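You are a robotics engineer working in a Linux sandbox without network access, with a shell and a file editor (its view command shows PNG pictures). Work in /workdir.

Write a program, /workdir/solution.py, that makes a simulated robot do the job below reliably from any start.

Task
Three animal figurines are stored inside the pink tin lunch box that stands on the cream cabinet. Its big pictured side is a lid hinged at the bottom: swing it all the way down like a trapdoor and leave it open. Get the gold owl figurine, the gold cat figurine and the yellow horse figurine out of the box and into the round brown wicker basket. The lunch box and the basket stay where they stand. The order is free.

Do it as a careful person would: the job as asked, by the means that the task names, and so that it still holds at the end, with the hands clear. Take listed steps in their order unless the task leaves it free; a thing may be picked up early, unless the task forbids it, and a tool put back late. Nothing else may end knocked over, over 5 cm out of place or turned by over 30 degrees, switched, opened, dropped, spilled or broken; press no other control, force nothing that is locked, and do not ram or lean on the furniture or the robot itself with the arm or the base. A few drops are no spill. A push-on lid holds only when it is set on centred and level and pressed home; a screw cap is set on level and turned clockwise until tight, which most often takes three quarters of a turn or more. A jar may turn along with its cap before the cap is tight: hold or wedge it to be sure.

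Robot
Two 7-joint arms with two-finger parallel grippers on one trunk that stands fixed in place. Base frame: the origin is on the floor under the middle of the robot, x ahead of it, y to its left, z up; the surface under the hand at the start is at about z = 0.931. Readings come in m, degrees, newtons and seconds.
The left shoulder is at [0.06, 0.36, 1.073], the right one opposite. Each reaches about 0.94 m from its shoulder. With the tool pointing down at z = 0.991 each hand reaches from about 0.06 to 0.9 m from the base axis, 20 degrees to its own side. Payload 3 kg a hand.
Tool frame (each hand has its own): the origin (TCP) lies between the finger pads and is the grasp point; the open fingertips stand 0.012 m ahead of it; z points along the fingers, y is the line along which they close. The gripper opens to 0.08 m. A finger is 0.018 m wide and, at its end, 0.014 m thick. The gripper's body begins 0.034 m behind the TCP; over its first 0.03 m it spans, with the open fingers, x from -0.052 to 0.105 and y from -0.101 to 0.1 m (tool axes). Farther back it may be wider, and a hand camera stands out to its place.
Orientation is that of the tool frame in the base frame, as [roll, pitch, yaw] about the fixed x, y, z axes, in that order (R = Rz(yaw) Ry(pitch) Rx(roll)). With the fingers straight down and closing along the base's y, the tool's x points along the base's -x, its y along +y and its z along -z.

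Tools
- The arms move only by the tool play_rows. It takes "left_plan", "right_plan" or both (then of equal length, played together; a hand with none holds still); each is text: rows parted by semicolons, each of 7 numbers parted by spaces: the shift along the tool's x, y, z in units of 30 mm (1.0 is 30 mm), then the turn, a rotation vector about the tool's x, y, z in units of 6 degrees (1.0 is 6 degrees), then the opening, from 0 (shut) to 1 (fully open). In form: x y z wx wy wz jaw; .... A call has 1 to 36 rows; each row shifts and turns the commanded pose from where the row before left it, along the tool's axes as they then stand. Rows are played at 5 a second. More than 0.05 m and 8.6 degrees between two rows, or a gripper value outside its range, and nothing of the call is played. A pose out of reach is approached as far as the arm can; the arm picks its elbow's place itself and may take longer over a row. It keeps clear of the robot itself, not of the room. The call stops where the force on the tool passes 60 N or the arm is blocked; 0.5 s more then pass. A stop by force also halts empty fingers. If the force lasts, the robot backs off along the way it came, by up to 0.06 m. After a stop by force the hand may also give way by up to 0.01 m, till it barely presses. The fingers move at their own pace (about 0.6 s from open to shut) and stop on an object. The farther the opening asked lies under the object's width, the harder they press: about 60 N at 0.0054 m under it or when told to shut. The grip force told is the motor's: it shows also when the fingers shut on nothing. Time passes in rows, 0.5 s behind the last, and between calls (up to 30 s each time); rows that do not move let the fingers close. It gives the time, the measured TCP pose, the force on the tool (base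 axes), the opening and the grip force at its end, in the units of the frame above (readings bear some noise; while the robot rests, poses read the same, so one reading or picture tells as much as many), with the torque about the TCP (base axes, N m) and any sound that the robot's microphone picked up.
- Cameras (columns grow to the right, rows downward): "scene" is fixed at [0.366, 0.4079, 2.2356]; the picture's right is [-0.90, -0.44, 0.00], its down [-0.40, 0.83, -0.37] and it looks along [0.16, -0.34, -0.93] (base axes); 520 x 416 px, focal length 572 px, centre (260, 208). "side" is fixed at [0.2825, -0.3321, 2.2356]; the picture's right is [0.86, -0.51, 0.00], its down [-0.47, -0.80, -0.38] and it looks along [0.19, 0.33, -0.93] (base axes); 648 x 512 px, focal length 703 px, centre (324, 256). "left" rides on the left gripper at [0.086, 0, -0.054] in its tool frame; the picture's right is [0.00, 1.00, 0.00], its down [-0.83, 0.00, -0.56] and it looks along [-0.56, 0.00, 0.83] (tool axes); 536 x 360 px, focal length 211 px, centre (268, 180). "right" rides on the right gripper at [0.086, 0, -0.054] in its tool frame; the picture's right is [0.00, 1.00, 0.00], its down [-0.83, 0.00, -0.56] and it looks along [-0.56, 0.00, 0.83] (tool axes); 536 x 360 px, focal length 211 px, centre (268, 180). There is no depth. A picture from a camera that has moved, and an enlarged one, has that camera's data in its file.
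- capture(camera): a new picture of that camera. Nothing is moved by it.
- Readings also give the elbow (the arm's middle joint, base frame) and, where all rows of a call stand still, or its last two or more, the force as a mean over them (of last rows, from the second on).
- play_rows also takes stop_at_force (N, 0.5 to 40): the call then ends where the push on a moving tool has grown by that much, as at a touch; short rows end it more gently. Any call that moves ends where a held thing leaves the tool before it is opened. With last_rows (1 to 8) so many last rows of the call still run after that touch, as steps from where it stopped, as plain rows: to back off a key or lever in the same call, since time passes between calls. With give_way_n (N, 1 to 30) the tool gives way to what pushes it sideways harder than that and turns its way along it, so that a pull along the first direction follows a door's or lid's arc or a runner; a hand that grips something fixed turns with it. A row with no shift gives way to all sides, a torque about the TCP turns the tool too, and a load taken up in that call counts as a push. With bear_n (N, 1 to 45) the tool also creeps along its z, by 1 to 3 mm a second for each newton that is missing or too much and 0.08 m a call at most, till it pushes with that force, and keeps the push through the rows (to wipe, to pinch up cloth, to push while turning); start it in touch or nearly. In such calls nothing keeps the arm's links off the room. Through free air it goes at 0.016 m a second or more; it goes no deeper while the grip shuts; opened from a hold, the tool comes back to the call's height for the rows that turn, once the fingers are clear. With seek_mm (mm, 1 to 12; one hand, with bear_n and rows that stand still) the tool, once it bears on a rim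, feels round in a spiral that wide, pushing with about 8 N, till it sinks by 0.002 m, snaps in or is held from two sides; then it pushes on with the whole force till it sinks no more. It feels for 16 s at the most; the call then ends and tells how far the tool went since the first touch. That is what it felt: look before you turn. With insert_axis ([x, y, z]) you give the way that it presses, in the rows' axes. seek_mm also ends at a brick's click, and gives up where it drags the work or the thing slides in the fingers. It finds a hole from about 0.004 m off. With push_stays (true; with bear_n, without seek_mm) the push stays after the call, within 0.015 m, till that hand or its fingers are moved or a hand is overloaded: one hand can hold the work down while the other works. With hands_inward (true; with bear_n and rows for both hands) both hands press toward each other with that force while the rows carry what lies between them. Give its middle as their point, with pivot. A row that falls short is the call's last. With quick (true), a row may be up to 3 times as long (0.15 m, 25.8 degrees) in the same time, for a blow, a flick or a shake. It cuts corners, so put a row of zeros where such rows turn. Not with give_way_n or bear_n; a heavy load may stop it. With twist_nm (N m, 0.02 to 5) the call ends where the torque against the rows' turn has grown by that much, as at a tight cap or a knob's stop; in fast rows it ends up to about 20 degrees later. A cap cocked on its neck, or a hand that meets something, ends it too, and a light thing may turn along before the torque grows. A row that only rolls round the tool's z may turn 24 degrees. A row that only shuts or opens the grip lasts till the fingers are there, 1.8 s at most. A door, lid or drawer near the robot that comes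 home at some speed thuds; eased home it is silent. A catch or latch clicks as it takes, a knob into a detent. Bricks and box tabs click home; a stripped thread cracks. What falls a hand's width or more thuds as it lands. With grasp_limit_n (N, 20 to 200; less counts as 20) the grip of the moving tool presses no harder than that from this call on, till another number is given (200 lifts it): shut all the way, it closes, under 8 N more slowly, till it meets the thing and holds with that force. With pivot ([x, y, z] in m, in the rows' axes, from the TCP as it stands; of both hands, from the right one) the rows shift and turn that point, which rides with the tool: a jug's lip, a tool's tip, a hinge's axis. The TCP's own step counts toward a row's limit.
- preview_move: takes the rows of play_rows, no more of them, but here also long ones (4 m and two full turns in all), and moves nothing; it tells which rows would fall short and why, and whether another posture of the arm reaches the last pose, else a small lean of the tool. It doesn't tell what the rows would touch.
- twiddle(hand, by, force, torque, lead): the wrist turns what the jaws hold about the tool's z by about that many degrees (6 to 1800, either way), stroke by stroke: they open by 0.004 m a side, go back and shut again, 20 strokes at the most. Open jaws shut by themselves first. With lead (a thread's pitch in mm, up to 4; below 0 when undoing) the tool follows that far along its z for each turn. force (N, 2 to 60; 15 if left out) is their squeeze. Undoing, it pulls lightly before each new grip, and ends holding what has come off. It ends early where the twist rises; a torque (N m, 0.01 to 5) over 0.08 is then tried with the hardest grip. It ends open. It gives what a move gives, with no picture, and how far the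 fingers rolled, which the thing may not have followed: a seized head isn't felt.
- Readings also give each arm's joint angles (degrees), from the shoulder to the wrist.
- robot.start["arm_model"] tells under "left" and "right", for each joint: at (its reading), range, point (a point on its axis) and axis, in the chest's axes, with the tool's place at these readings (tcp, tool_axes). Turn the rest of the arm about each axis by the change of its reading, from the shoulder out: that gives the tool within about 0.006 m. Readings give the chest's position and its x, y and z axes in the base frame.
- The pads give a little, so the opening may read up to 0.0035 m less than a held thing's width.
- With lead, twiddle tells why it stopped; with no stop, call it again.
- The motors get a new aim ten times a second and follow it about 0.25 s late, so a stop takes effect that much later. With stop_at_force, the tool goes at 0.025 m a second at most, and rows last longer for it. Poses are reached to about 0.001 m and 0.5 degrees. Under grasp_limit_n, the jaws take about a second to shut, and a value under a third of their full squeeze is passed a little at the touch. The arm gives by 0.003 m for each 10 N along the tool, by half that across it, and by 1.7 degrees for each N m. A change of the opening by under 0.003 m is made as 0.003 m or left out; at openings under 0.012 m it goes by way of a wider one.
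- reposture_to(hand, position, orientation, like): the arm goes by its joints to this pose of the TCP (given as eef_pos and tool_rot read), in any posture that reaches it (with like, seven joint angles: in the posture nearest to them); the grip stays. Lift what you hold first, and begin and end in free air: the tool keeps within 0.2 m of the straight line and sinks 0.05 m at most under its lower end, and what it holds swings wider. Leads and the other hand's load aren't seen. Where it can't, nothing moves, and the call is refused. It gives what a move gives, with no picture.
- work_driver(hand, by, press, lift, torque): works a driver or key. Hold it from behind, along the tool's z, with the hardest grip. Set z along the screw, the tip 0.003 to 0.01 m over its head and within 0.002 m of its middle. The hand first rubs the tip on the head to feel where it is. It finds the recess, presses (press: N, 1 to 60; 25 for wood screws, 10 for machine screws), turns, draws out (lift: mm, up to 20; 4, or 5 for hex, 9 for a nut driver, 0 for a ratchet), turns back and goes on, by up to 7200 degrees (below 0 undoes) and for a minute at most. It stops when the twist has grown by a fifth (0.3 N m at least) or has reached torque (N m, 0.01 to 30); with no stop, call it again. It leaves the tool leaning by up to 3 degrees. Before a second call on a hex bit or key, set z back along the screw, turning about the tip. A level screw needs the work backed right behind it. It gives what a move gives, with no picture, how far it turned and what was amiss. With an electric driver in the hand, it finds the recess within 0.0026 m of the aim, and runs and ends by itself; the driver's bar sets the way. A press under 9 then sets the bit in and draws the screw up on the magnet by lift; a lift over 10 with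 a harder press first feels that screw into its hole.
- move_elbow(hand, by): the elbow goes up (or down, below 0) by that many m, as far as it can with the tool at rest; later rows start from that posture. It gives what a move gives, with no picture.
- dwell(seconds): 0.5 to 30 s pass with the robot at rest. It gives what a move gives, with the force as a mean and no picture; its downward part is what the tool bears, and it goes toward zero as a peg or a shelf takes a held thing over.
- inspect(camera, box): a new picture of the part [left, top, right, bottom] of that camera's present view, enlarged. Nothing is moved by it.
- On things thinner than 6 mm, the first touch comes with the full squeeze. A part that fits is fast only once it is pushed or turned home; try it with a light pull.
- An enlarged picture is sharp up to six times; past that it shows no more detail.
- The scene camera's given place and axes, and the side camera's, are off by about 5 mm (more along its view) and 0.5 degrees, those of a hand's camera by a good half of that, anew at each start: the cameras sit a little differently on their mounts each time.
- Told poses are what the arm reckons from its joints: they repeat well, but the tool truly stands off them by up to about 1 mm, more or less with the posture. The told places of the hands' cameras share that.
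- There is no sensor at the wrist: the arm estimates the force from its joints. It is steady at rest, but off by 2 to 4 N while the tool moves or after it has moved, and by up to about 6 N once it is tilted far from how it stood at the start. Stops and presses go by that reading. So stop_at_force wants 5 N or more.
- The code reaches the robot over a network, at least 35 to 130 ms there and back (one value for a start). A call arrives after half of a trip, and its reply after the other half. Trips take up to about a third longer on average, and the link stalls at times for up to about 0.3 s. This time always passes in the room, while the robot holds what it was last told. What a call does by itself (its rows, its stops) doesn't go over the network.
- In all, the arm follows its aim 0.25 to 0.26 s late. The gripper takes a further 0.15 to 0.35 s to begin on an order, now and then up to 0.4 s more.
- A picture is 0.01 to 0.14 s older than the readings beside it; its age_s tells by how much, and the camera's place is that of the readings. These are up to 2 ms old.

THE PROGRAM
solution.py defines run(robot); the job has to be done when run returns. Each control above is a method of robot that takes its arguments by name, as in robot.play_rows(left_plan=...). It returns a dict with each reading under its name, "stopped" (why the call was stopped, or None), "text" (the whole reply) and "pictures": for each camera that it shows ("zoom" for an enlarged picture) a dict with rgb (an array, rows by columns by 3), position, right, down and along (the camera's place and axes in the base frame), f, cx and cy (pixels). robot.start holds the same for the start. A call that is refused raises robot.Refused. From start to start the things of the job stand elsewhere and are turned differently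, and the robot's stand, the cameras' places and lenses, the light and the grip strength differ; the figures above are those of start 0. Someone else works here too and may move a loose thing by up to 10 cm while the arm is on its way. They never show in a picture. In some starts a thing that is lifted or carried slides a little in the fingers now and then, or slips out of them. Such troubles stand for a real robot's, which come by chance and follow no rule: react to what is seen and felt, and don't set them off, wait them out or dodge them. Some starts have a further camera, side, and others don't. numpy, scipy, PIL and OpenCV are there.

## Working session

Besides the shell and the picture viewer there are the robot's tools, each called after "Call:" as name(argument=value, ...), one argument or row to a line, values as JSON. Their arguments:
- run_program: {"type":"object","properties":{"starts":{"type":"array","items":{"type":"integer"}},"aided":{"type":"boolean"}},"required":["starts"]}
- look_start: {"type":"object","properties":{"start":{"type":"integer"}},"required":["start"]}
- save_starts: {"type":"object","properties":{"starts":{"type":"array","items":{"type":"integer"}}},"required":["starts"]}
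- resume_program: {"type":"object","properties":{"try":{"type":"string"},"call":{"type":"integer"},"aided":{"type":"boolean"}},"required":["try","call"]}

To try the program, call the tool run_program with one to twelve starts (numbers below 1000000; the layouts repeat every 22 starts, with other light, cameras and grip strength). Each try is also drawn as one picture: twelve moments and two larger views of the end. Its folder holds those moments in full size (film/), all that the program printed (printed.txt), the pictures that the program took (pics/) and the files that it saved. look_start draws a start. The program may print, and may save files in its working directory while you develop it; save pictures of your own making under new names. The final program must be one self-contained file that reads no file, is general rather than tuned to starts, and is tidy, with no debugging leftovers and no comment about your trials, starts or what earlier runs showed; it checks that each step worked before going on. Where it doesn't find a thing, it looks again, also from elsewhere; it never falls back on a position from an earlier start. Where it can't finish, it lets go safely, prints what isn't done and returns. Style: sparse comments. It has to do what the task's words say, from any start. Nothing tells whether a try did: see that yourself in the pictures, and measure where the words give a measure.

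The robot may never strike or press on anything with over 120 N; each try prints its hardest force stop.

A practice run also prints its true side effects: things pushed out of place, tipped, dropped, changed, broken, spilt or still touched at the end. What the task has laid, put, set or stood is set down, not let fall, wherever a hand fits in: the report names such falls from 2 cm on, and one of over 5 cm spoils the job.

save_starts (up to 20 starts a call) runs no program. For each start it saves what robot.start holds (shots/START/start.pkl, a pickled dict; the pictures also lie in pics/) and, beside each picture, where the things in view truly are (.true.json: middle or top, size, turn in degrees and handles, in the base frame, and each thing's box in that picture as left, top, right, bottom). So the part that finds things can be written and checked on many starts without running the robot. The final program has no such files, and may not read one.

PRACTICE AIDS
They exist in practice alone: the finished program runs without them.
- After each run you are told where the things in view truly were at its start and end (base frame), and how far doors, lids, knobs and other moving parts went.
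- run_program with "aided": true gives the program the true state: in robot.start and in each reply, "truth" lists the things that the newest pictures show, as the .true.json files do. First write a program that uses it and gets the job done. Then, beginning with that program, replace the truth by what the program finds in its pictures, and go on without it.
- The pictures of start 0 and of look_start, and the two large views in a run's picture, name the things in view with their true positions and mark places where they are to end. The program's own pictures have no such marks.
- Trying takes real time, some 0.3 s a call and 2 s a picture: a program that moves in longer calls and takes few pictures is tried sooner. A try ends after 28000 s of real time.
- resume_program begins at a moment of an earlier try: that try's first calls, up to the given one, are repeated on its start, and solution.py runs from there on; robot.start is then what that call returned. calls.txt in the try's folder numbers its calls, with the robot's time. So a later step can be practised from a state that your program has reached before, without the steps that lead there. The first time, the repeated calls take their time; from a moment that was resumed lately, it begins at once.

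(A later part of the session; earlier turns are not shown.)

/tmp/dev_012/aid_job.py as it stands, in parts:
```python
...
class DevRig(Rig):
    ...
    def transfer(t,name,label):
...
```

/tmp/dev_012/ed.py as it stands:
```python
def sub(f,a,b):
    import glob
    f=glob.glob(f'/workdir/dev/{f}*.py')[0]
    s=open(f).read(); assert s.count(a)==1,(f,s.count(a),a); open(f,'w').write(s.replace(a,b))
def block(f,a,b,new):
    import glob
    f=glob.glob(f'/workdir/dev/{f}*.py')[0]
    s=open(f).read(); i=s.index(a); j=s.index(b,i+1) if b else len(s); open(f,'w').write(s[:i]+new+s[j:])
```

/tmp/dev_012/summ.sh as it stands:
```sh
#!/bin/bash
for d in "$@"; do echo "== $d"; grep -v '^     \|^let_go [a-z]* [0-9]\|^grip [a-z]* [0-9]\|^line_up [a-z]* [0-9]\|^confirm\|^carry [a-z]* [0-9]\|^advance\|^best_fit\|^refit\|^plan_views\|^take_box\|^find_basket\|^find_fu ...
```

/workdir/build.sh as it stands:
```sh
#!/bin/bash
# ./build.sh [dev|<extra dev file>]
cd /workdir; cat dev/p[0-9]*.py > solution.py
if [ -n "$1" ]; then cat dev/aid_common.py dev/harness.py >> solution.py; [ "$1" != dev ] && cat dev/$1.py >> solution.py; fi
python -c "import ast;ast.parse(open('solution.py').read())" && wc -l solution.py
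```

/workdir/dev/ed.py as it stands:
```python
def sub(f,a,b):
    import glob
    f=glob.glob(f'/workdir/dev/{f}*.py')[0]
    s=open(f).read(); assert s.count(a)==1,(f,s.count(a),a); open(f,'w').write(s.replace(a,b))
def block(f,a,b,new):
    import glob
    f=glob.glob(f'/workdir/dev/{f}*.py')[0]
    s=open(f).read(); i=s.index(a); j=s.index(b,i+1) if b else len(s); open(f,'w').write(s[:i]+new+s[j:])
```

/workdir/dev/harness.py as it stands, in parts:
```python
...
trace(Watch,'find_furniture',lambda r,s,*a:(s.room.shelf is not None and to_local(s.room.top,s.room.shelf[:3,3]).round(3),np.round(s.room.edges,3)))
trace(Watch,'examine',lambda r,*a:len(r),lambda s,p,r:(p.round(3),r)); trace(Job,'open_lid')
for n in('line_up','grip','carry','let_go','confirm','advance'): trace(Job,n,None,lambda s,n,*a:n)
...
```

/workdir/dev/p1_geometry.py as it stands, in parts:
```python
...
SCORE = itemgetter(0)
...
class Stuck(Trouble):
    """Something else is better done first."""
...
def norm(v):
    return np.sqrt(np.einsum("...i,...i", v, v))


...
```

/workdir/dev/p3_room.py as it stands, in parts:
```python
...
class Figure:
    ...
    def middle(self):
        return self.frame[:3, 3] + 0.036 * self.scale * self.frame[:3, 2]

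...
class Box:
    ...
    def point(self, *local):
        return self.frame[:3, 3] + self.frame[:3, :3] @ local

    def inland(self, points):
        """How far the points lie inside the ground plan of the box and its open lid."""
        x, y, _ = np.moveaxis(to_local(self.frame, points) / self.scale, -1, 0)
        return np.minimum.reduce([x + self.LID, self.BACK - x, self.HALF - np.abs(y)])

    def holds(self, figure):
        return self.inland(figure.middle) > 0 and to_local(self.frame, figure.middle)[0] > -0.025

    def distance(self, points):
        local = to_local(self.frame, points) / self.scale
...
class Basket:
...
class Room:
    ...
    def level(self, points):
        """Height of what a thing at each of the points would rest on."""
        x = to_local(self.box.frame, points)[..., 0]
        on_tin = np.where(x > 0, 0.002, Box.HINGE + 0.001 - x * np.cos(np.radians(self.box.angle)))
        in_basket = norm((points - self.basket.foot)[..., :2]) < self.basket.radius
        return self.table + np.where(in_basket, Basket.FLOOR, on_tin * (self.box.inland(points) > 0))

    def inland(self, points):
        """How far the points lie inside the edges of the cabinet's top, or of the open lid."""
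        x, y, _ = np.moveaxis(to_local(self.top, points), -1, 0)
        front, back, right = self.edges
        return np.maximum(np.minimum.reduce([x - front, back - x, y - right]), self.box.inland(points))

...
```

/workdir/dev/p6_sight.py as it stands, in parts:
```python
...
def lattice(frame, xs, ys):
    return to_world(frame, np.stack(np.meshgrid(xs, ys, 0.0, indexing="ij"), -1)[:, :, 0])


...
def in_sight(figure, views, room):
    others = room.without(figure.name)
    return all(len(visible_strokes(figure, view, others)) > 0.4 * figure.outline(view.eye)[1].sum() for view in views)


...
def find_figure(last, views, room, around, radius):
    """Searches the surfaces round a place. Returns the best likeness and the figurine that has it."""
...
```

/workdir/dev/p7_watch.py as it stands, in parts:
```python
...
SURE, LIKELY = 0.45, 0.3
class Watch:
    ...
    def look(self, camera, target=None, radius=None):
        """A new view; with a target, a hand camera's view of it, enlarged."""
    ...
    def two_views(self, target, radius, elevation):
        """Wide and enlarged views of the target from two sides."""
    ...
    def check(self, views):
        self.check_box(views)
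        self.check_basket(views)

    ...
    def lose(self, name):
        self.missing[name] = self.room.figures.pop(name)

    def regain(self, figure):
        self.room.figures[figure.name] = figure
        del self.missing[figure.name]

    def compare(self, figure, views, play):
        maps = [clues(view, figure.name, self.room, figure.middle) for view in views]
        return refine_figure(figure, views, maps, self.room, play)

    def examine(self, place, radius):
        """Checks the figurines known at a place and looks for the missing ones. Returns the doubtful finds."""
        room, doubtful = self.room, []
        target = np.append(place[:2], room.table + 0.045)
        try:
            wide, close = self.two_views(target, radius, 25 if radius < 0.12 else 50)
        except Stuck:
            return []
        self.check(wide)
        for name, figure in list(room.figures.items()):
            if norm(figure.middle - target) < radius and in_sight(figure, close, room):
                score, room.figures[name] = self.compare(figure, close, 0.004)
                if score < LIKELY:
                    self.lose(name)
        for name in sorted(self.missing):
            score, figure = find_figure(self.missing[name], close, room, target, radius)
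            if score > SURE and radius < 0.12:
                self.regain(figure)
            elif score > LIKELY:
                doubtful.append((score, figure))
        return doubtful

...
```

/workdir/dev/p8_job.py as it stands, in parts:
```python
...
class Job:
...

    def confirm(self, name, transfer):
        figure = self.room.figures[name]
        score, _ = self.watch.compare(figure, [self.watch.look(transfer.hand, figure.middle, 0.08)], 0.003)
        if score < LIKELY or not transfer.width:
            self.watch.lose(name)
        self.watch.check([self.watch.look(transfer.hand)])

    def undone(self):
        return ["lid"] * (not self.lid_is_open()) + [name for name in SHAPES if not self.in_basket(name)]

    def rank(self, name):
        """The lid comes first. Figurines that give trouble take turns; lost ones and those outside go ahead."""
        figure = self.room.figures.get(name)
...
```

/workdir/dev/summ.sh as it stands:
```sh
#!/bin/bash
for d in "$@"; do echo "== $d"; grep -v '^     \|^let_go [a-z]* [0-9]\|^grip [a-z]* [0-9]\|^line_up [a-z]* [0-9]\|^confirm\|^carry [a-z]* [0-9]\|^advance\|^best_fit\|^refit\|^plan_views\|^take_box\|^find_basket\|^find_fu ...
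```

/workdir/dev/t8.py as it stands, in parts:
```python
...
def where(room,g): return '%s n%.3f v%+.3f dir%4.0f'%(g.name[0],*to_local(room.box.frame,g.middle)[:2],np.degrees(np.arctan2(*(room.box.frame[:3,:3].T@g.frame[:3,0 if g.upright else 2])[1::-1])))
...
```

```bash
cd /workdir && cat > /tmp/e.py <<'EOF'
import sys; sys.path.insert(0,'/workdir/dev')
from ed import *
block('p7','    def examine(self',None,'''    def examine(self, place, radius, hint=None):
        """Checks the figurines known at a place and looks for the missing ones. Returns the doubtful finds."""
        room, doubtful = self.room, []
        target, near = np.append(place[:2], room.table + 0.045), radius < 0.12
        try:
            wide, close = self.two_views(target, radius, 68 if room.basket.covers(place) else 25 if near else 50)
        except Stuck:
            return []
        self.check(wide)
        for name, figure in list(room.figures.items()):
            if near and norm(figure.middle - target) < radius and in_sight(figure, close, room):
                score, seen = self.compare(figure, close, 0.004)
                self.lose(name)
                if score > LIKELY:
                    self.regain(seen)
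        for name, last in sorted(self.missing.items()):
            score, figure = find_figure(hint if hint and hint.name == name else last, close, room, target, radius)
            if near and score > (LIKELY if room.basket.holds(last) and room.basket.holds(figure) else SURE):
                self.regain(figure)
            elif score > LIKELY:
                doubtful.append((score, figure))
        return doubtful

    def search(self, name):
        """Looks for a missing figurine where it was last, then in the basket, in the box and all over the top."""
        room, last, doubtful = self.room, self.missing[name], []
        front, back, right = room.edges
        zones = lattice(room.top, np.linspace(front, back, 5)[1::2], np.linspace(right, 0.2, 5)[1::2]).reshape(-1, 3)
        places = [(room.box.point(0.02, 0, 0), 0.11), (room.basket.foot, 0.09)]
        places.sort(key=lambda place: norm(place[0] - last.middle))
        places.insert(int(room.box.holds(last) or room.basket.covers(last.middle)), (last.middle, 0.19))
        places += [(zone, 0.22) for zone in zones[np.argsort(norm(zones - last.middle))]]
        if room.basket.holds(last):
            # Unless it shows beside the basket, it lies hidden under the others.
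            places, doubtful = places[:2], [(SURE, last)]
        for place, radius in places:
            for _, hint in self.examine(place, radius):
                if hint.name == name:
                    doubtful += [(score, figure) for score, figure in self.examine(hint.middle, 0.08, hint)
                                 if figure.name == name and norm(figure.middle - hint.middle) < 0.015]
            if name in room.figures:
                return
        if not doubtful:
            raise Stuck(f"the {name} wasn't found")
        self.regain(max(doubtful, key=SCORE)[1])


''')
sub('p3','''    def holds(self, figure):
        offset = figure.middle - self.foot
        return norm(offset[:2]) < 0.8 * self.radius and offset[2] < self.height
''','''    def covers(self, points, share=1.0):
        return norm((points - self.foot)[..., :2]) < share * self.radius

    def holds(self, figure):
        return self.covers(figure.middle, 0.8) and figure.middle[2] < self.foot[2] + self.height
''')
sub('p3','''        in_basket = norm((points - self.basket.foot)[..., :2]) < self.basket.radius
        return self.table + np.where(in_basket, Basket.FLOOR, on_tin * (self.box.inland(points) > 0))''',
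'''        return self.table + np.where(self.basket.covers(points), Basket.FLOOR, on_tin * (self.box.inland(points) > 0))''')
block('p8','    def confirm(self','    def undone','''    def confirm(self, name, transfer):
        """Looks whether the figurine is where it was put; after the last one, whether all are in the basket."""
        watch, figure = self.watch, self.room.figures[name]
        watch.lose(name)
        watch.check([watch.look(transfer.hand)])
        score, _ = watch.compare(figure, [watch.look(transfer.hand, figure.middle, 0.08)], 0.003)
        if score > LIKELY and transfer.width:
            watch.regain(figure)
        if not self.undone():
            watch.examine(self.room.basket.foot, 0.09)

''')
EOF
python /tmp/e.py; sed -i "s/lambda s,p,r:(p.round(3),r))/lambda s,p,r,*h:(p.round(3),r))/" dev/harness.py; ./build.sh dev; cat dev/t14.py; dev/summ.sh runs/016_start65 | head -70
```

```text
2146 solution.py
from pics import *
import time
# find_figure on all recorded examine pairs, with and without tumbling
def pairs(run):
    D=load_data(run); X=[(i,d) for i,d in enumerate(D) if d['label'].startswith('examine') and d['cam'] in HANDS]
    for k in range(0,len(X)-3,4):
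        if len({d['label'] for _,d in X[k:k+4]})==1: yield X[k+1][0],X[k+1][1],X[k+3][1]
if __name__=='__main__':
  for run in sys.argv[2:]:
    P=list(pairs(run))
    if len(P)>24: P=P[:6]+P[6::len(P)//12]
    for i,a,b in P:
        place,radius=eval(a['label'][8:],{'array':np.array}); room=room_of(b); target=np.append(place[:2],room.table+0.045)
        if run=='013_start58' and a['cam']=='right': a['offset']=b['offset']=np.array([.0038,-.0006,-.0036,0,0.1,0])
        V=[view_of(a),view_of(b)]
        for name in sys.argv[1].split(','):
            t=b['truth'].get(name+' figurine')
            if name in room.figures or not t: continue
            t0=time.time(); s,f=find_figure(Figure(name,pose(np.zeros(3))),V,room,target,radius)
            print(run[1:3],run[9:],i,name,'r%.2f'%radius,'POS' if norm(np.array(t['centre'])-target)<radius else 'neg','B'*bool(norm((room.basket.foot-t['centre'])[:2])<.08),'t',t['tilt'],'| %.2f d%.0f t%.0f'%(s,1000*norm((f.middle-t['centre'])[:2]),np.degrees(np.arccos(f.frame[2,2]))),'%.0fs'%(time.time()-t0),flush=True)
== runs/016_start65
survey  2.9s box err [-1.9 -0.1 -0.9 -0.1  0.3 -0.2] true [0.723 0.061] basket err [-2.  -0.4 -0.9 -0.7  1. ] true [0.561, -0.226]
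plan_lid  0.2s ((10, -0.075, 1), 'left')
find_figure  1.7s 0.68 cat err [ 0.3 -1.4 -1.2] 2deg
find_figure  2.2s 0.59 horse err [-2.1 -1.3 -2.4] 1deg
find_figure  2.1s 0.59 owl err [ 0.7 -0.  -1.8] 1deg
examine (array([0.742, 0.059, 0.927]), 0.11) 6.6s []
plan_transfer  0.8s hand left lean 75 w 0.0110 open 0.0310 fall 0.000 cost -0.4 LID goal [0.579 0.029 0.996]
compare  0.1s 0.72 horse err [-2.5 -0.1 -2.2] 1deg | prior horse err [-2.1 -1.3 -2.4] 1deg
carry horse TROUBLE stopped in row 5 (left hand): the held thing left the tool; the commanded pose is now the measured one
compare  0.1s 0.75 cat err [-0.2 -1.7 -0.2] 1deg | prior cat err [ 0.3 -1.4 -1.2] 2deg
compare  0.1s 0.61 owl err [ 0.3 -0.3 -1.2] 1deg | prior owl err [ 0.7 -0.  -1.8] 1deg
find_figure  2.7s 0.60 horse err [-1.9 -0.4  0.7] 1deg
examine (array([0.742, 0.06 , 0.927]), 0.11) 3.6s []
plan_transfer  1.0s hand left lean 40 w 0.0111 open 0.0311 fall 0.000 cost -1.6 LID goal [0.582 0.032 0.996]
compare  0.1s 0.80 horse err [-2.   0.2  2. ] 1deg | prior horse err [-1.9 -0.4  0.7] 1deg
carry horse TROUBLE stopped in row 7 (left hand): the held thing left the tool; the commanded pose is now the measured one
compare  0.1s 0.73 cat err [ 0.3 -1.9 -0.2] 1deg | prior cat err [-0.2 -1.7 -0.2] 1deg
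compare  0.1s 0.64 owl err [ 1.6 -0.5 -1.4] 1deg | prior owl err [ 0.3 -0.3 -1.2] 1deg
find_figure  2.5s 0.62 horse err [-1.5  0.   1.2] 2deg
examine (array([0.601, 0.027, 0.99 ]), 0.19) 3.2s [(np.float64(0.6228916304156785), Figure(name='horse', frame=array([[-0.9803, -0.1953,  0.0293,  0.5853],
find_figure  3.0s 0.63 horse err [-1.8 -0.   1.6] 2deg
examine (array([0.586, 0.031, 0.97 ]), 0.08) 4.1s []
plan_transfer  1.4s hand left lean 10 w 0.0112 open 0.0312 fall 0.000 cost 0.3 BASKET goal [ 0.557 -0.194  0.992]
compare  0.1s 0.73 horse err [-1.7  0.3  2.4] 2deg | prior horse err [-1.8 -0.   1.6] 2deg
compare  0.1s 0.71 horse err [-0.4  0.  -0.1] 1deg | prior horse err [-0.9 -0.4  0. ] 2deg
plan_transfer  4.3s hand right lean 80 w 0.0295 open 0.0335 fall 0.000 cost 4.9 LID goal [0.597 0.03  1.001]
compare  0.1s 0.80 cat err [-0.8 -0.2 -0.6] 1deg | prior cat err [ 0.3 -1.9 -0.2] 1deg
compare  0.1s 0.55 cat err [-1.1  0.4  1. ] 4deg | prior cat err [1.3 1.2 0.7] 1deg
plan_transfer  2.1s hand right lean 0 w 0.0295 open 0.0495 fall 0.000 cost 0.4 BASKET goal [ 0.581 -0.248  0.995]
compare  0.1s 0.82 cat err [1.  1.9 0.6] 0deg | prior cat err [1.3 1.2 0.7] 1deg
carry cat TROUBLE stopped in row 5 (right hand): the held thing left the tool; the commanded pose is now the measured one
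compare  0.2s 0.49 owl err [ 5.   2.3 -2.5] 4deg | prior owl err [ 1.6 -0.5 -1.4] 1deg
find_figure  2.6s 0.82 cat err [-0.4  0.7  2.2] 1deg
examine (array([0.602, 0.028, 1.065]), 0.19) 3.2s [(np.float64(0.8226340696641046), Figure(name='cat', frame=array([[-0.8374, -0.5465,  0.0045,  0.5843],
find_figure  2.3s 0.83 cat err [-0.1  0.4  2.3] 1deg
examine (array([0.585, 0.03 , 0.971]), 0.08) 3.6s []
plan_transfer  2.1s hand right lean 10 w 0.0295 open 0.0495 fall 0.000 cost 0.3 BASKET goal [ 0.585 -0.245  0.995]
compare  0.1s 0.85 cat err [-0.2  0.3  2.7] 2deg | prior cat err [-0.1  0.4  2.3] 1deg
compare  0.1s 0.78 cat err [-0.1  0.8  0.9] 1deg | prior cat err [-0.9 -0.5  1.3] 1deg
plan_transfer  TROUBLE the owl is hard to get at
plan_transfer  7.4s hand right lean 52 w 0.0329 open 0.0409 fall 0.000 cost 9.9 LID goal [0.592 0.027 0.994]
compare  0.1s 0.53 owl err [ 2.6  0.8 -1.8] 6deg | prior owl err [ 5.   2.3 -2.5] 4deg
compare  0.1s 0.18 owl err [ 0.2  5.5 -0.9] 6deg | prior owl err [ 1.6  6.7 -0.4] 1deg
find_figure  2.2s 0.62 owl err [ 0.1  1.7 -0.9] 3deg
examine (array([0.599, 0.029, 0.969]), 0.19) 2.6s [(np.float64(0.6236881546730755), Figure(name='owl', frame=array([[-0.9999,  0.0092,  0.0071,  0.5967],
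find_figure  2.1s 0.61 owl err [-0.3 -0.  -0.3] 1deg
examine (array([0.597, 0.024, 0.969]), 0.08) 2.6s []
plan_transfer  2.3s hand right lean 0 w 0.0338 open 0.0538 fall 0.000 cost 0.2 BASKET goal [ 0.527 -0.237  0.991]
compare  0.1s 0.60 owl err [ 0.7 -0.5 -0.1] 1deg | prior owl err [-0.3 -0.  -0.3] 1deg
compare  0.1s 0.38 owl err [ 1.2  0.5 -0.7] 1deg | prior owl err [ 0.9  2.4 -0.7] 1deg
```

```bash
cd /workdir && dev/summ.sh runs/016_start61 | grep -v "^compare\|^find_figure .* owl" | cut -c1-150 | head -120
```

```text
== runs/016_start61
survey  5.2s box err [ 0.4  0.8 -1.7 -0.2  0.8 -0. ] true [0.781 0.131] basket err [-0.2 -0.6 -1.7 -1.1  2.1] true [0.806, -0.117]
plan_lid  0.2s ((10, -0.075, 1), 'left')
find_figure  1.7s 0.69 cat err [ 0.4 -0.2  0.3] 0deg
find_figure  3.8s 0.47 horse err [-0.9 -0.  -0.2] 0deg
examine (array([0.802, 0.132, 0.939]), 0.11) 8.6s []
plan_transfer  0.8s hand left lean 75 w 0.0109 open 0.0309 fall 0.000 cost 0.1 LID goal [0.641 0.085 1.009]
carry horse TROUBLE stopped in row 7 (left hand): the held thing left the tool; the commanded pose is now the measured one
find_figure  4.5s 0.34 horse lying? est [0.706 0.122 0.976] up 0.40 true [0.702, 0.13, 0.968] tilt 74
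examine (array([0.736, 0.13 , 0.999]), 0.19) 5.1s [(np.float64(0.3427022990570633), Figure(name='horse', frame=array([[ 0.5224, -0.1485, -0.8396,  0.7
find_figure  4.2s 0.20 horse lying? est [0.755 0.148 0.956] up -0.14 true [0.702, 0.13, 0.968] tilt 74
examine (array([0.706, 0.122, 0.976]), 0.08) 4.6s []
find_figure  3.9s 0.40 horse lying? est [0.704 0.132 0.973] up 0.30 true [0.702, 0.13, 0.968] tilt 74
examine (array([0.802, 0.132, 0.939]), 0.11) 5.0s [(np.float64(0.40315006395105235), Figure(name='horse', frame=array([[-0.1409,  0.2668, -0.9534,  0.
find_figure  5.0s 0.42 horse lying? est [0.707 0.135 0.973] up 0.29 true [0.702, 0.13, 0.968] tilt 74
examine (array([0.704, 0.132, 0.973]), 0.08) 6.9s [(np.float64(0.416564812176518), Figure(name='horse', frame=array([[-0.2794,  0.0909, -0.9559,  0.74
find_figure  4.2s 0.16 horse lying? est [ 0.914 -0.075  0.949] up -0.17 true [0.702, 0.13, 0.968] tilt 74
examine (array([ 0.806, -0.117,  0.934]), 0.09) 4.9s []
find_figure  4.8s 0.32 horse lying? est [1.003 0.404 0.972] up 0.90 true [0.702, 0.13, 0.968] tilt 74
examine (array([0.85 , 0.194, 0.934]), 0.22) 7.8s [(np.float64(0.31621838795500695), Figure(name='horse', frame=array([[-0.1407, -0.8868, -0.4403,  1.
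examine (array([1.003, 0.404, 0.972]), 0.08) 0.0s []
find_figure  4.4s 0.33 horse lying? est [0.714 0.129 0.964] up -0.79 true [0.702, 0.13, 0.968] tilt 74
examine (array([0.58 , 0.19 , 0.934]), 0.22) 6.4s [(np.float64(0.33195182206884843), Figure(name='horse', frame=array([[-0.79  , -0.0886, -0.6066,  0.
find_figure  4.8s 0.20 horse lying? est [0.765 0.152 0.956] up -0.17 true [0.702, 0.13, 0.968] tilt 74
examine (array([0.714, 0.129, 0.964]), 0.08) 7.6s []
find_figure  4.4s 0.35 horse lying? est [1.008 0.023 0.946] up -0.24 true [0.702, 0.13, 0.968] tilt 74
examine (array([ 0.855, -0.083,  0.934]), 0.22) 5.6s [(np.float64(0.35159100336757604), Figure(name='horse', frame=array([[-0.8124,  0.5255,  0.2527, 
examine (array([1.008, 0.023, 0.946]), 0.08) 0.0s []
find_figure  4.5s 0.51 horse lying? est [0.707 0.123 0.972] up 0.32 true [0.702, 0.13, 0.968] tilt 74
examine (array([ 0.585, -0.088,  0.934]), 0.22) 8.9s [(np.float64(0.5068901411453033), Figure(name='horse', frame=array([[-0.4412,  0.1054, -0.8912,  
find_figure  4.7s 0.32 horse lying? est [0.707 0.119 0.97 ] up 0.22 true [0.702, 0.13, 0.968] tilt 74
examine (array([0.707, 0.123, 0.972]), 0.08) 6.6s [(np.float64(0.3207147658570149), Figure(name='horse', frame=array([[-0.483 ,  0.0816, -0.8718,  0.7
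plan_transfer  6.8s hand left lean 28 w 0.0163 open 0.0243 fall 0.016 cost 10.7 BASKET goal [ 0.797 -0.092  1.018]
grip horse TROUBLE the hand didn't get to the horse
find_figure  4.9s 0.39 horse lying? est [0.702 0.136 0.978] up 0.25 true [0.702, 0.13, 0.968] tilt 74
examine (array([0.707, 0.136, 0.972]), 0.19) 7.0s [(np.float64(0.3930850197824351), Figure(name='horse', frame=array([[-0.207 ,  0.168 , -0.9638,  0.7
find_figure  4.5s 0.22 horse lying? est [0.768 0.142 0.957] up -0.19 true [0.702, 0.13, 0.968] tilt 74
examine (array([0.702, 0.136, 0.978]), 0.08) 6.9s []
find_figure  5.0s 0.38 horse lying? est [0.708 0.124 0.969] up 0.23 true [0.702, 0.13, 0.968] tilt 74
examine (array([0.804, 0.133, 0.939]), 0.11) 7.1s [(np.float64(0.38400903673297715), Figure(name='horse', frame=array([[-0.395 ,  0.0235, -0.9184,  0.
find_figure  4.2s 0.32 horse lying? est [0.709 0.136 0.964] up 0.07 true [0.702, 0.13, 0.968] tilt 74
examine (array([0.708, 0.124, 0.969]), 0.08) 4.8s [(np.float64(0.3182359085476518), Figure(name='horse', frame=array([[-0.12  ,  0.0183, -0.9926,  0.7
find_figure  4.1s 0.03 horse lying? est [ 0.874 -0.016  0.969] up 1.00 true [0.702, 0.13, 0.968] tilt 74
examine (array([ 0.807, -0.119,  0.934]), 0.09) 4.8s []
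find_figure  4.4s 0.46 horse lying? est [0.704 0.128 0.974] up 0.38 true [0.702, 0.13, 0.968] tilt 74
examine (array([0.58 , 0.19 , 0.934]), 0.22) 6.7s [(np.float64(0.45914155091362135), Figure(name='horse', frame=array([[ 0.3817, -0.0639, -0.9221,  0.
find_figure  4.4s 0.20 horse lying? est [0.713 0.137 0.956] up -0.19 true [0.702, 0.13, 0.968] tilt 74
examine (array([0.704, 0.128, 0.974]), 0.08) 6.6s []
find_figure  4.0s 0.40 horse lying? est [0.704 0.129 0.968] up 0.17 true [0.702, 0.13, 0.968] tilt 74
examine (array([0.85 , 0.194, 0.934]), 0.22) 6.7s [(np.float64(0.40273201432938915), Figure(name='horse', frame=array([[ 0.0758, -0.1905, -0.9787,  0.
find_figure  4.4s 0.32 horse lying? est [0.707 0.121 0.969] up 0.21 true [0.702, 0.13, 0.968] tilt 74
examine (array([0.704, 0.129, 0.968]), 0.08) 6.2s [(np.float64(0.3243384543685693), Figure(name='horse', frame=array([[-0.4448,  0.0599, -0.8936,  0.7
find_figure  4.5s 0.49 horse lying? est [0.708 0.121 0.974] up 0.36 true [0.702, 0.13, 0.968] tilt 74
examine (array([ 0.585, -0.088,  0.934]), 0.22) 8.9s [(np.float64(0.48968230602812807), Figure(name='horse', frame=array([[-0.5104,  0.1389, -0.8486, 
find_figure  4.7s 0.32 horse lying? est [0.706 0.121 0.967] up 0.15 true [0.702, 0.13, 0.968] tilt 74
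examine (array([0.708, 0.121, 0.974]), 0.08) 6.5s [(np.float64(0.32162650781299107), Figure(name='horse', frame=array([[-0.3967,  0.0883, -0.9137,  0.
find_figure  4.5s 0.32 horse lying? est [0.999 0.015 0.965] up -0.54 true [0.702, 0.13, 0.968] tilt 74
examine (array([ 0.855, -0.083,  0.934]), 0.22) 5.5s [(np.float64(0.3181428823893772), Figure(name='horse', frame=array([[ 0.3016,  0.5415,  0.7848,  
find_figure  5.0s 0.32 horse lying? est [ 1.068 -0.03   0.956] up -0.06 true [0.702, 0.13, 0.968] tilt 74
examine (array([0.999, 0.015, 0.965]), 0.08) 6.5s [(np.float64(0.3158901053830899), Figure(name='horse', frame=array([[-0.5437,  0.8387, -0.0317,  1.0
plan_transfer  6.5s hand right lean 47 w 0.0154 open 0.0234 fall 0.006 cost 8.1 BASKET goal [ 0.789 -0.109  1.009]
line_up horse TROUBLE the horse isn't where it was
plan_transfer  2.9s hand left lean 50 w 0.0274 open 0.0354 fall 0.000 cost 2.6 LID goal [0.655 0.085 1.01 ]
plan_transfer  1.7s hand right lean 0 w 0.0274 open 0.0474 fall 0.003 cost 1.9 BASKET goal [ 0.772 -0.119  1.005]
   !! reposture_to was refused: it found no way there; nothing moved
carry cat TROUBLE stopped in row 5 (right hand): the held thing left the tool; the commanded pose is now the measured one
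find_figure  2.1s 0.81 cat err [-0.1 -0.1  0.2] 2deg
find_figure  4.2s 0.43 horse lying? est [0.633 0.07  0.982] up 1.00 true [0.702, 0.13, 0.968] tilt 74
examine (array([0.66 , 0.085, 1.098]), 0.19) 8.8s [(np.float64(0.8070993633059473), Figure(name='cat', frame=array([[-0.9998,  0.0146,  0.0135,  0.634
find_figure  2.2s 0.86 cat err [0.5 0.4 0.9] 2deg
find_figure  4.9s 0.26 horse lying? est [0.722 0.131 0.957] up -0.15 true [0.702, 0.13, 0.968] tilt 74
examine (array([0.635, 0.071, 0.981]), 0.08) 7.7s []
plan_transfer  1.8s hand right lean 10 w 0.0276 open 0.0476 fall 0.000 cost 0.9 BASKET goal [ 0.77  -0.12   1.007]
find_figure  2.2s 0.74 cat err [-1.   0.  -1.2] 0deg
find_figure  4.4s 0.22 horse lying? est [ 0.907 -0.04   0.949] up -0.20 true [0.702, 0.13, 0.968] tilt 74
examine (array([ 0.801, -0.118,  0.934]), 0.09) 7.1s []
plan_transfer  2.3s hand left lean 80 w 0.0322 open 0.0402 fall 0.000 cost 2.9 LID goal [0.66  0.086 1.008]
plan_transfer  1.9s hand right lean 10 w 0.0322 open 0.0522 fall 0.003 cost 2.3 BASKET goal [ 0.804 -0.149  1.008]
carry owl TROUBLE stopped in row 4 (right hand): the held thing left the tool; the commanded pose is now the measured one
find_figure  4.2s 0.34 horse lying? est [0.74  0.116 0.973] up 0.39 true [0.733, 0.122, 0.967] tilt 74
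examine (array([0.663, 0.087, 1.066]), 0.19) 8.0s [(np.float64(0.34269417211186043), Figure(name='horse', frame=array([[-0.6615,  0.3785, -0.6474,  0.
find_figure  4.0s 0.18 horse lying? est [0.727 0.12  0.968] up -0.34 true [0.733, 0.122, 0.967] tilt 74
examine (array([0.596, 0.018, 0.954]), 0.08) 8.2s []
plan_transfer  5.2s hand right lean 26 w 0.0389 open 0.0469 fall 0.012 cost 10.5 BASKET goal [ 0.798 -0.143  1.018]
find_figure  4.5s 0.07 horse lying? est [ 0.895 -0.015  0.953] up -0.52 true [0.733, 0.122, 0.967] tilt 74
examine (array([ 0.801, -0.118,  0.934]), 0.09) 9.2s []
find_figure  4.9s 0.39 horse lying? est [0.736 0.121 0.975] up 0.42 true [0.733, 0.122, 0.967] tilt 74
examine (array([0.707, 0.121, 0.969]), 0.19) 7.0s [(np.float64(0.3866157432606804), Figure(name='horse', frame=array([[ 0.4169, -0.4779, -0.7732,  0.7
find_figure  4.9s 0.38 horse lying? est [0.738 0.119 0.968] up 0.20 true [0.733, 0.122, 0.967] tilt 74
examine (array([0.736, 0.121, 0.975]), 0.08) 6.9s [(np.float64(0.38086336674355115), Figure(name='horse', frame=array([[ 0.4744, -0.4064, -0.7809,  0.
find_figure  4.9s 0.46 horse lying? est [0.736 0.123 0.969] up 0.22 true [0.733, 0.122, 0.967] tilt 74
examine (array([0.804, 0.133, 0.939]), 0.11) 6.0s []
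plan_transfer  4.9s hand right lean 40 w 0.0086 open 0.0166 fall 0.003 cost 5.9 BASKET goal [ 0.775 -0.085  1.021]
grip horse TROUBLE the horse wasn't gripped
find_figure  4.5s 0.67 horse lying? est [0.736 0.123 0.971] up 0.31 true [0.733, 0.122, 0.967] tilt 74
examine (array([0.735, 0.123, 0.969]), 0.19) 4.9s [(np.float64(0.6743410263622076), Figure(name='horse', frame=array([[-0.2821,  0.4655, -0.8389,  0.7
find_figure  4.4s 0.50 horse lying? est [0.736 0.123 0.971] up 0.29 true [0.733, 0.122, 0.967] tilt 74
examine (array([0.736, 0.123, 0.971]), 0.08) 5.5s []
plan_transfer  5.1s hand right lean 20 w 0.0095 open 0.0175 fall 0.003 cost 6.2 BASKET goal [ 0.799 -0.093  1.013]
grip horse TROUBLE the horse wasn't gripped
find_figure  4.5s 0.65 horse lying? est [0.79  0.111 0.95 ] up -0.23 true [0.785, 0.115, 0.952] tilt 105
examine (array([0.736, 0.123, 0.971]), 0.19) 4.8s [(np.float64(0.6529715552811891), Figure(name='horse', frame=array([[-0.5474,  0.0024, -0.8368,  0.8
find_figure  4.7s 0.69 horse lying? est [0.79  0.112 0.95 ] up -0.25 true [0.785, 0.115, 0.952] tilt 105
examine (array([0.79 , 0.111, 0.95 ]), 0.08) 6.8s []
plan_transfer  TROUBLE no way found to take the horse
plan_transfer  6.9s hand left lean 33 w 0.0394 open 0.0474 fall 0.000 cost 17.9 LID goal [0.687 0.101 0.968]
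plan_transfer  4.7s hand left lean 13 w 0.0391 open 0.0471 fall 0.030 cost 23.5 BASKET goal [ 0.802 -0.111  1.025]
find_figure  5.4s 0.30 horse lying? est [ 0.788 -0.112  0.954] up -0.17 true [0.796, -0.108, 0.962] tilt 140
examine (array([ 0.8  , -0.119,  0.934]), 0.09) 6.9s []
find_figure  4.8s 0.43 horse lying? est [ 0.803 -0.109  0.959] up -0.75 true [0.796, -0.108, 0.962] tilt 140
examine (array([ 0.794, -0.106,  1.002]), 0.19) 9.5s [(np.float64(0.4331636210703513), Figure(name='horse', frame=array([[-0.6813,  0.7311, -0.0377,  
find_figure  4.7s 0.37 horse lying? est [ 0.808 -0.108  0.964] up -0.66 true [0.796, -0.108, 0.962] tilt 140
examine (array([ 0.803, -0.109,  0.959]), 0.08) 9.5s [(np.float64(0.3705021299216576), Figure(name='horse', frame=array([[-0.9354,  0.3534, -0.0068,  
find_figure  3.8s 0.00 horse lying? est [0.9   0.016 0.969] up 1.00 true [0.796, -0.108, 0.962] tilt 140
examine (array([0.803, 0.132, 0.939]), 0.11) 7.9s []
find_figure  4.1s 0.38 horse lying? est [ 0.996 -0.009  0.971] up 0.88 true [0.796, -0.108, 0.962] tilt 140
examine (array([ 0.855, -0.083,  0.934]), 0.22) 8.3s [(np.float64(0.3765607547510575), Figure(name='horse', frame=array([[ 0.875 ,  0.1146, -0.4703,  
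find_figure  4.2s 0.33 horse lying? est [1.062 0.01  0.97 ] up 0.49 true [0.796, -0.108, 0.962] tilt 140
examine (array([ 0.996, -0.009,  0.971]), 0.08) 8.6s [(np.float64(0.32662821676353837), Figure(name='horse', frame=array([[ 0.6363,  0.6046, -0.4792, 
find_figure  4.2s 0.23 horse lying? est [ 0.813 -0.117  0.968] up 0.28 true [0.796, -0.108, 0.962] tilt 140
```

```bash
cd /workdir && cat > /tmp/e.py <<'EOF'
import sys; sys.path.insert(0,'/workdir/dev')
from ed import *
sub('p7','''            if near and norm(figure.middle - target) < radius and in_sight(figure, close, room):
                score, seen = self.compare(figure, close, 0.004)
                self.lose(name)
                if score > LIKELY:
                    self.regain(seen)
''','''            if norm(figure.middle - target) < radius and in_sight(figure, close, room):
                score, seen = self.compare(figure, close, 0.004)
                if score < LIKELY:
                    self.lose(name)
                elif near:
                    room.figures[name] = seen
''')
EOF
python /tmp/e.py; ./build.sh dev; cd dev; export OMP_NUM_THREADS=1; head -20 pics.py; (timeout 500 python t14.py horse 016_start61 > /tmp/a.txt 2>&1 &  timeout 500 python t14.py horse,cat 013_start61 016_start65 016_start68 > /tmp/b.txt 2>&1 & wait); cat /tmp/a.txt /tmp/b.txt
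```

```text
2147 solution.py
import sys; sys.path.insert(0,'/workdir/dev')
from show import *
def room_of(d):
    r=d['room']; return Room(r['table'],r['box'] and Box(*r['box']),r['basket'] and Basket(*r['basket']),r['shelf'],{n:Figure(n,*f) for n,f in r['figures'].items()},r['top'],r['edges'])
def view_of(d):
    v=View(d['cam'],d['pic'],rig_of(d).balls_before(d['cam'])); v.frame=v.corrected(d['offset'])
    if d['white'] is not None: v.tones-=d['white']
    return v
if __name__=='__main__':
    L=[]
    for a in sys.argv[1:]:
        run,idx=a.split(':'); D=load_data(run)
        for i in map(int,idx.split(',')):
            d=D[i]; r=room_of(d); L.append((overlay(d['pic']['rgb'],view_of(d),[t for t in (r.box,r.basket,*r.figures.values()) if t],r),f"{run[-3:]} {i} {d['label'][:24]}"))
    sheet(L,'a',3 if len(L)!=4 else 2)
16 61 10 horse r0.11 POS  t 0 | 0.46 d8 t0 7s
16 61 22 horse r0.19 POS  t 74 | 0.54 d4 t70 7s
16 61 26 horse r0.08 POS  t 74 | 0.47 d8 t70 7s
16 61 30 horse r0.11 POS  t 74 | 0.56 d4 t71 7s
16 61 34 horse r0.08 POS  t 74 | 0.52 d5 t72 8s
16 61 40 horse r0.09 neg  t 74 | 0.06 d217 t0 7s
16 61 44 horse r0.22 POS  t 74 | 0.56 d1 t69 7s
16 61 94 horse r0.11 POS  t 74 | 0.43 d4 t73 8s
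16 61 140 horse r0.08 POS  t 74 | 0.51 d4 t71 9s
16 61 218 horse r0.09 neg  t 74 | 0.29 d247 t10 7s
16 61 281 horse r0.09 POS B t 140 | 0.30 d37 t0 8s
16 61 319 horse r0.08 neg B t 140 | 0.30 d298 t77 7s
16 61 355 horse r0.08 POS B t 140 | 0.32 d4 t91 7s
16 61 395 horse r0.08 neg B t 140 | 0.29 d194 t88 6s
16 61 439 horse r0.09 POS B t 140 | 0.28 d8 t74 7s
13 61 12 horse r0.11 POS  t 0 | 0.46 d8 t0 7s
13 61 12 cat r0.11 POS  t 0 | 0.67 d1 t0 2s
13 61 30 horse r0.19 POS  t 115 | 0.48 d7 t128 7s
13 61 36 horse r0.08 POS  t 115 | 0.53 d4 t113 8s
13 61 42 horse r0.11 neg  t 115 | 0.06 d332 t0 6s
13 61 46 horse r0.09 neg  t 115 | 0.14 d336 t30 8s
13 61 50 horse r0.22 POS  t 115 | 0.45 d3 t122 8s
13 61 56 horse r0.08 POS  t 115 | 0.56 d5 t114 8s
13 61 80 horse r0.22 neg  t 115 | 0.40 d432 t27 7s
13 61 128 horse r0.08 POS  t 115 | 0.59 d6 t115 8s
13 61 148 horse r0.08 POS  t 115 | 0.41 d14 t102 8s
13 61 172 horse r0.08 neg  t 115 | 0.26 d479 t69 7s
13 61 190 horse r0.09 neg  t 115 | 0.16 d325 t30 7s
13 61 214 horse r0.22 neg  t 115 | 0.40 d408 t101 7s
13 61 232 horse r0.19 POS  t 115 | 0.49 d6 t121 7s
13 61 250 horse r0.22 POS  t 115 | 0.45 d4 t117 7s
13 61 276 horse r0.19 POS  t 115 | 0.54 d7 t125 7s
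13 61 294 horse r0.22 POS  t 115 | 0.47 d3 t119 7s
16 65 10 horse r0.11 POS  t 0 | 0.59 d6 t1 5s
16 65 10 cat r0.11 POS  t 0 | 0.69 d1 t0 2s
16 65 22 horse r0.11 POS  t 2 | 0.60 d6 t1 5s
16 65 32 horse r0.19 POS  t 2 | 0.61 d5 t1 5s
16 65 36 horse r0.08 POS  t 2 | 0.65 d6 t2 5s
16 65 57 cat r0.19 POS  t 2 | 0.83 d1 t0 3s
16 65 61 cat r0.08 POS  t 2 | 0.83 d1 t1 2s
16 68 12 horse r0.11 POS  t 0 | 0.52 d9 t0 4s
16 68 12 cat r0.11 POS  t 0 | 0.60 d5 t0 2s
16 68 41 cat r0.19 POS B t 97 | 0.81 d10 t99 4s
16 68 47 horse r0.08 POS B t 0 | 0.49 d34 t149 7s
16 68 47 cat r0.08 POS B t 97 | 0.76 d8 t104 4s
```

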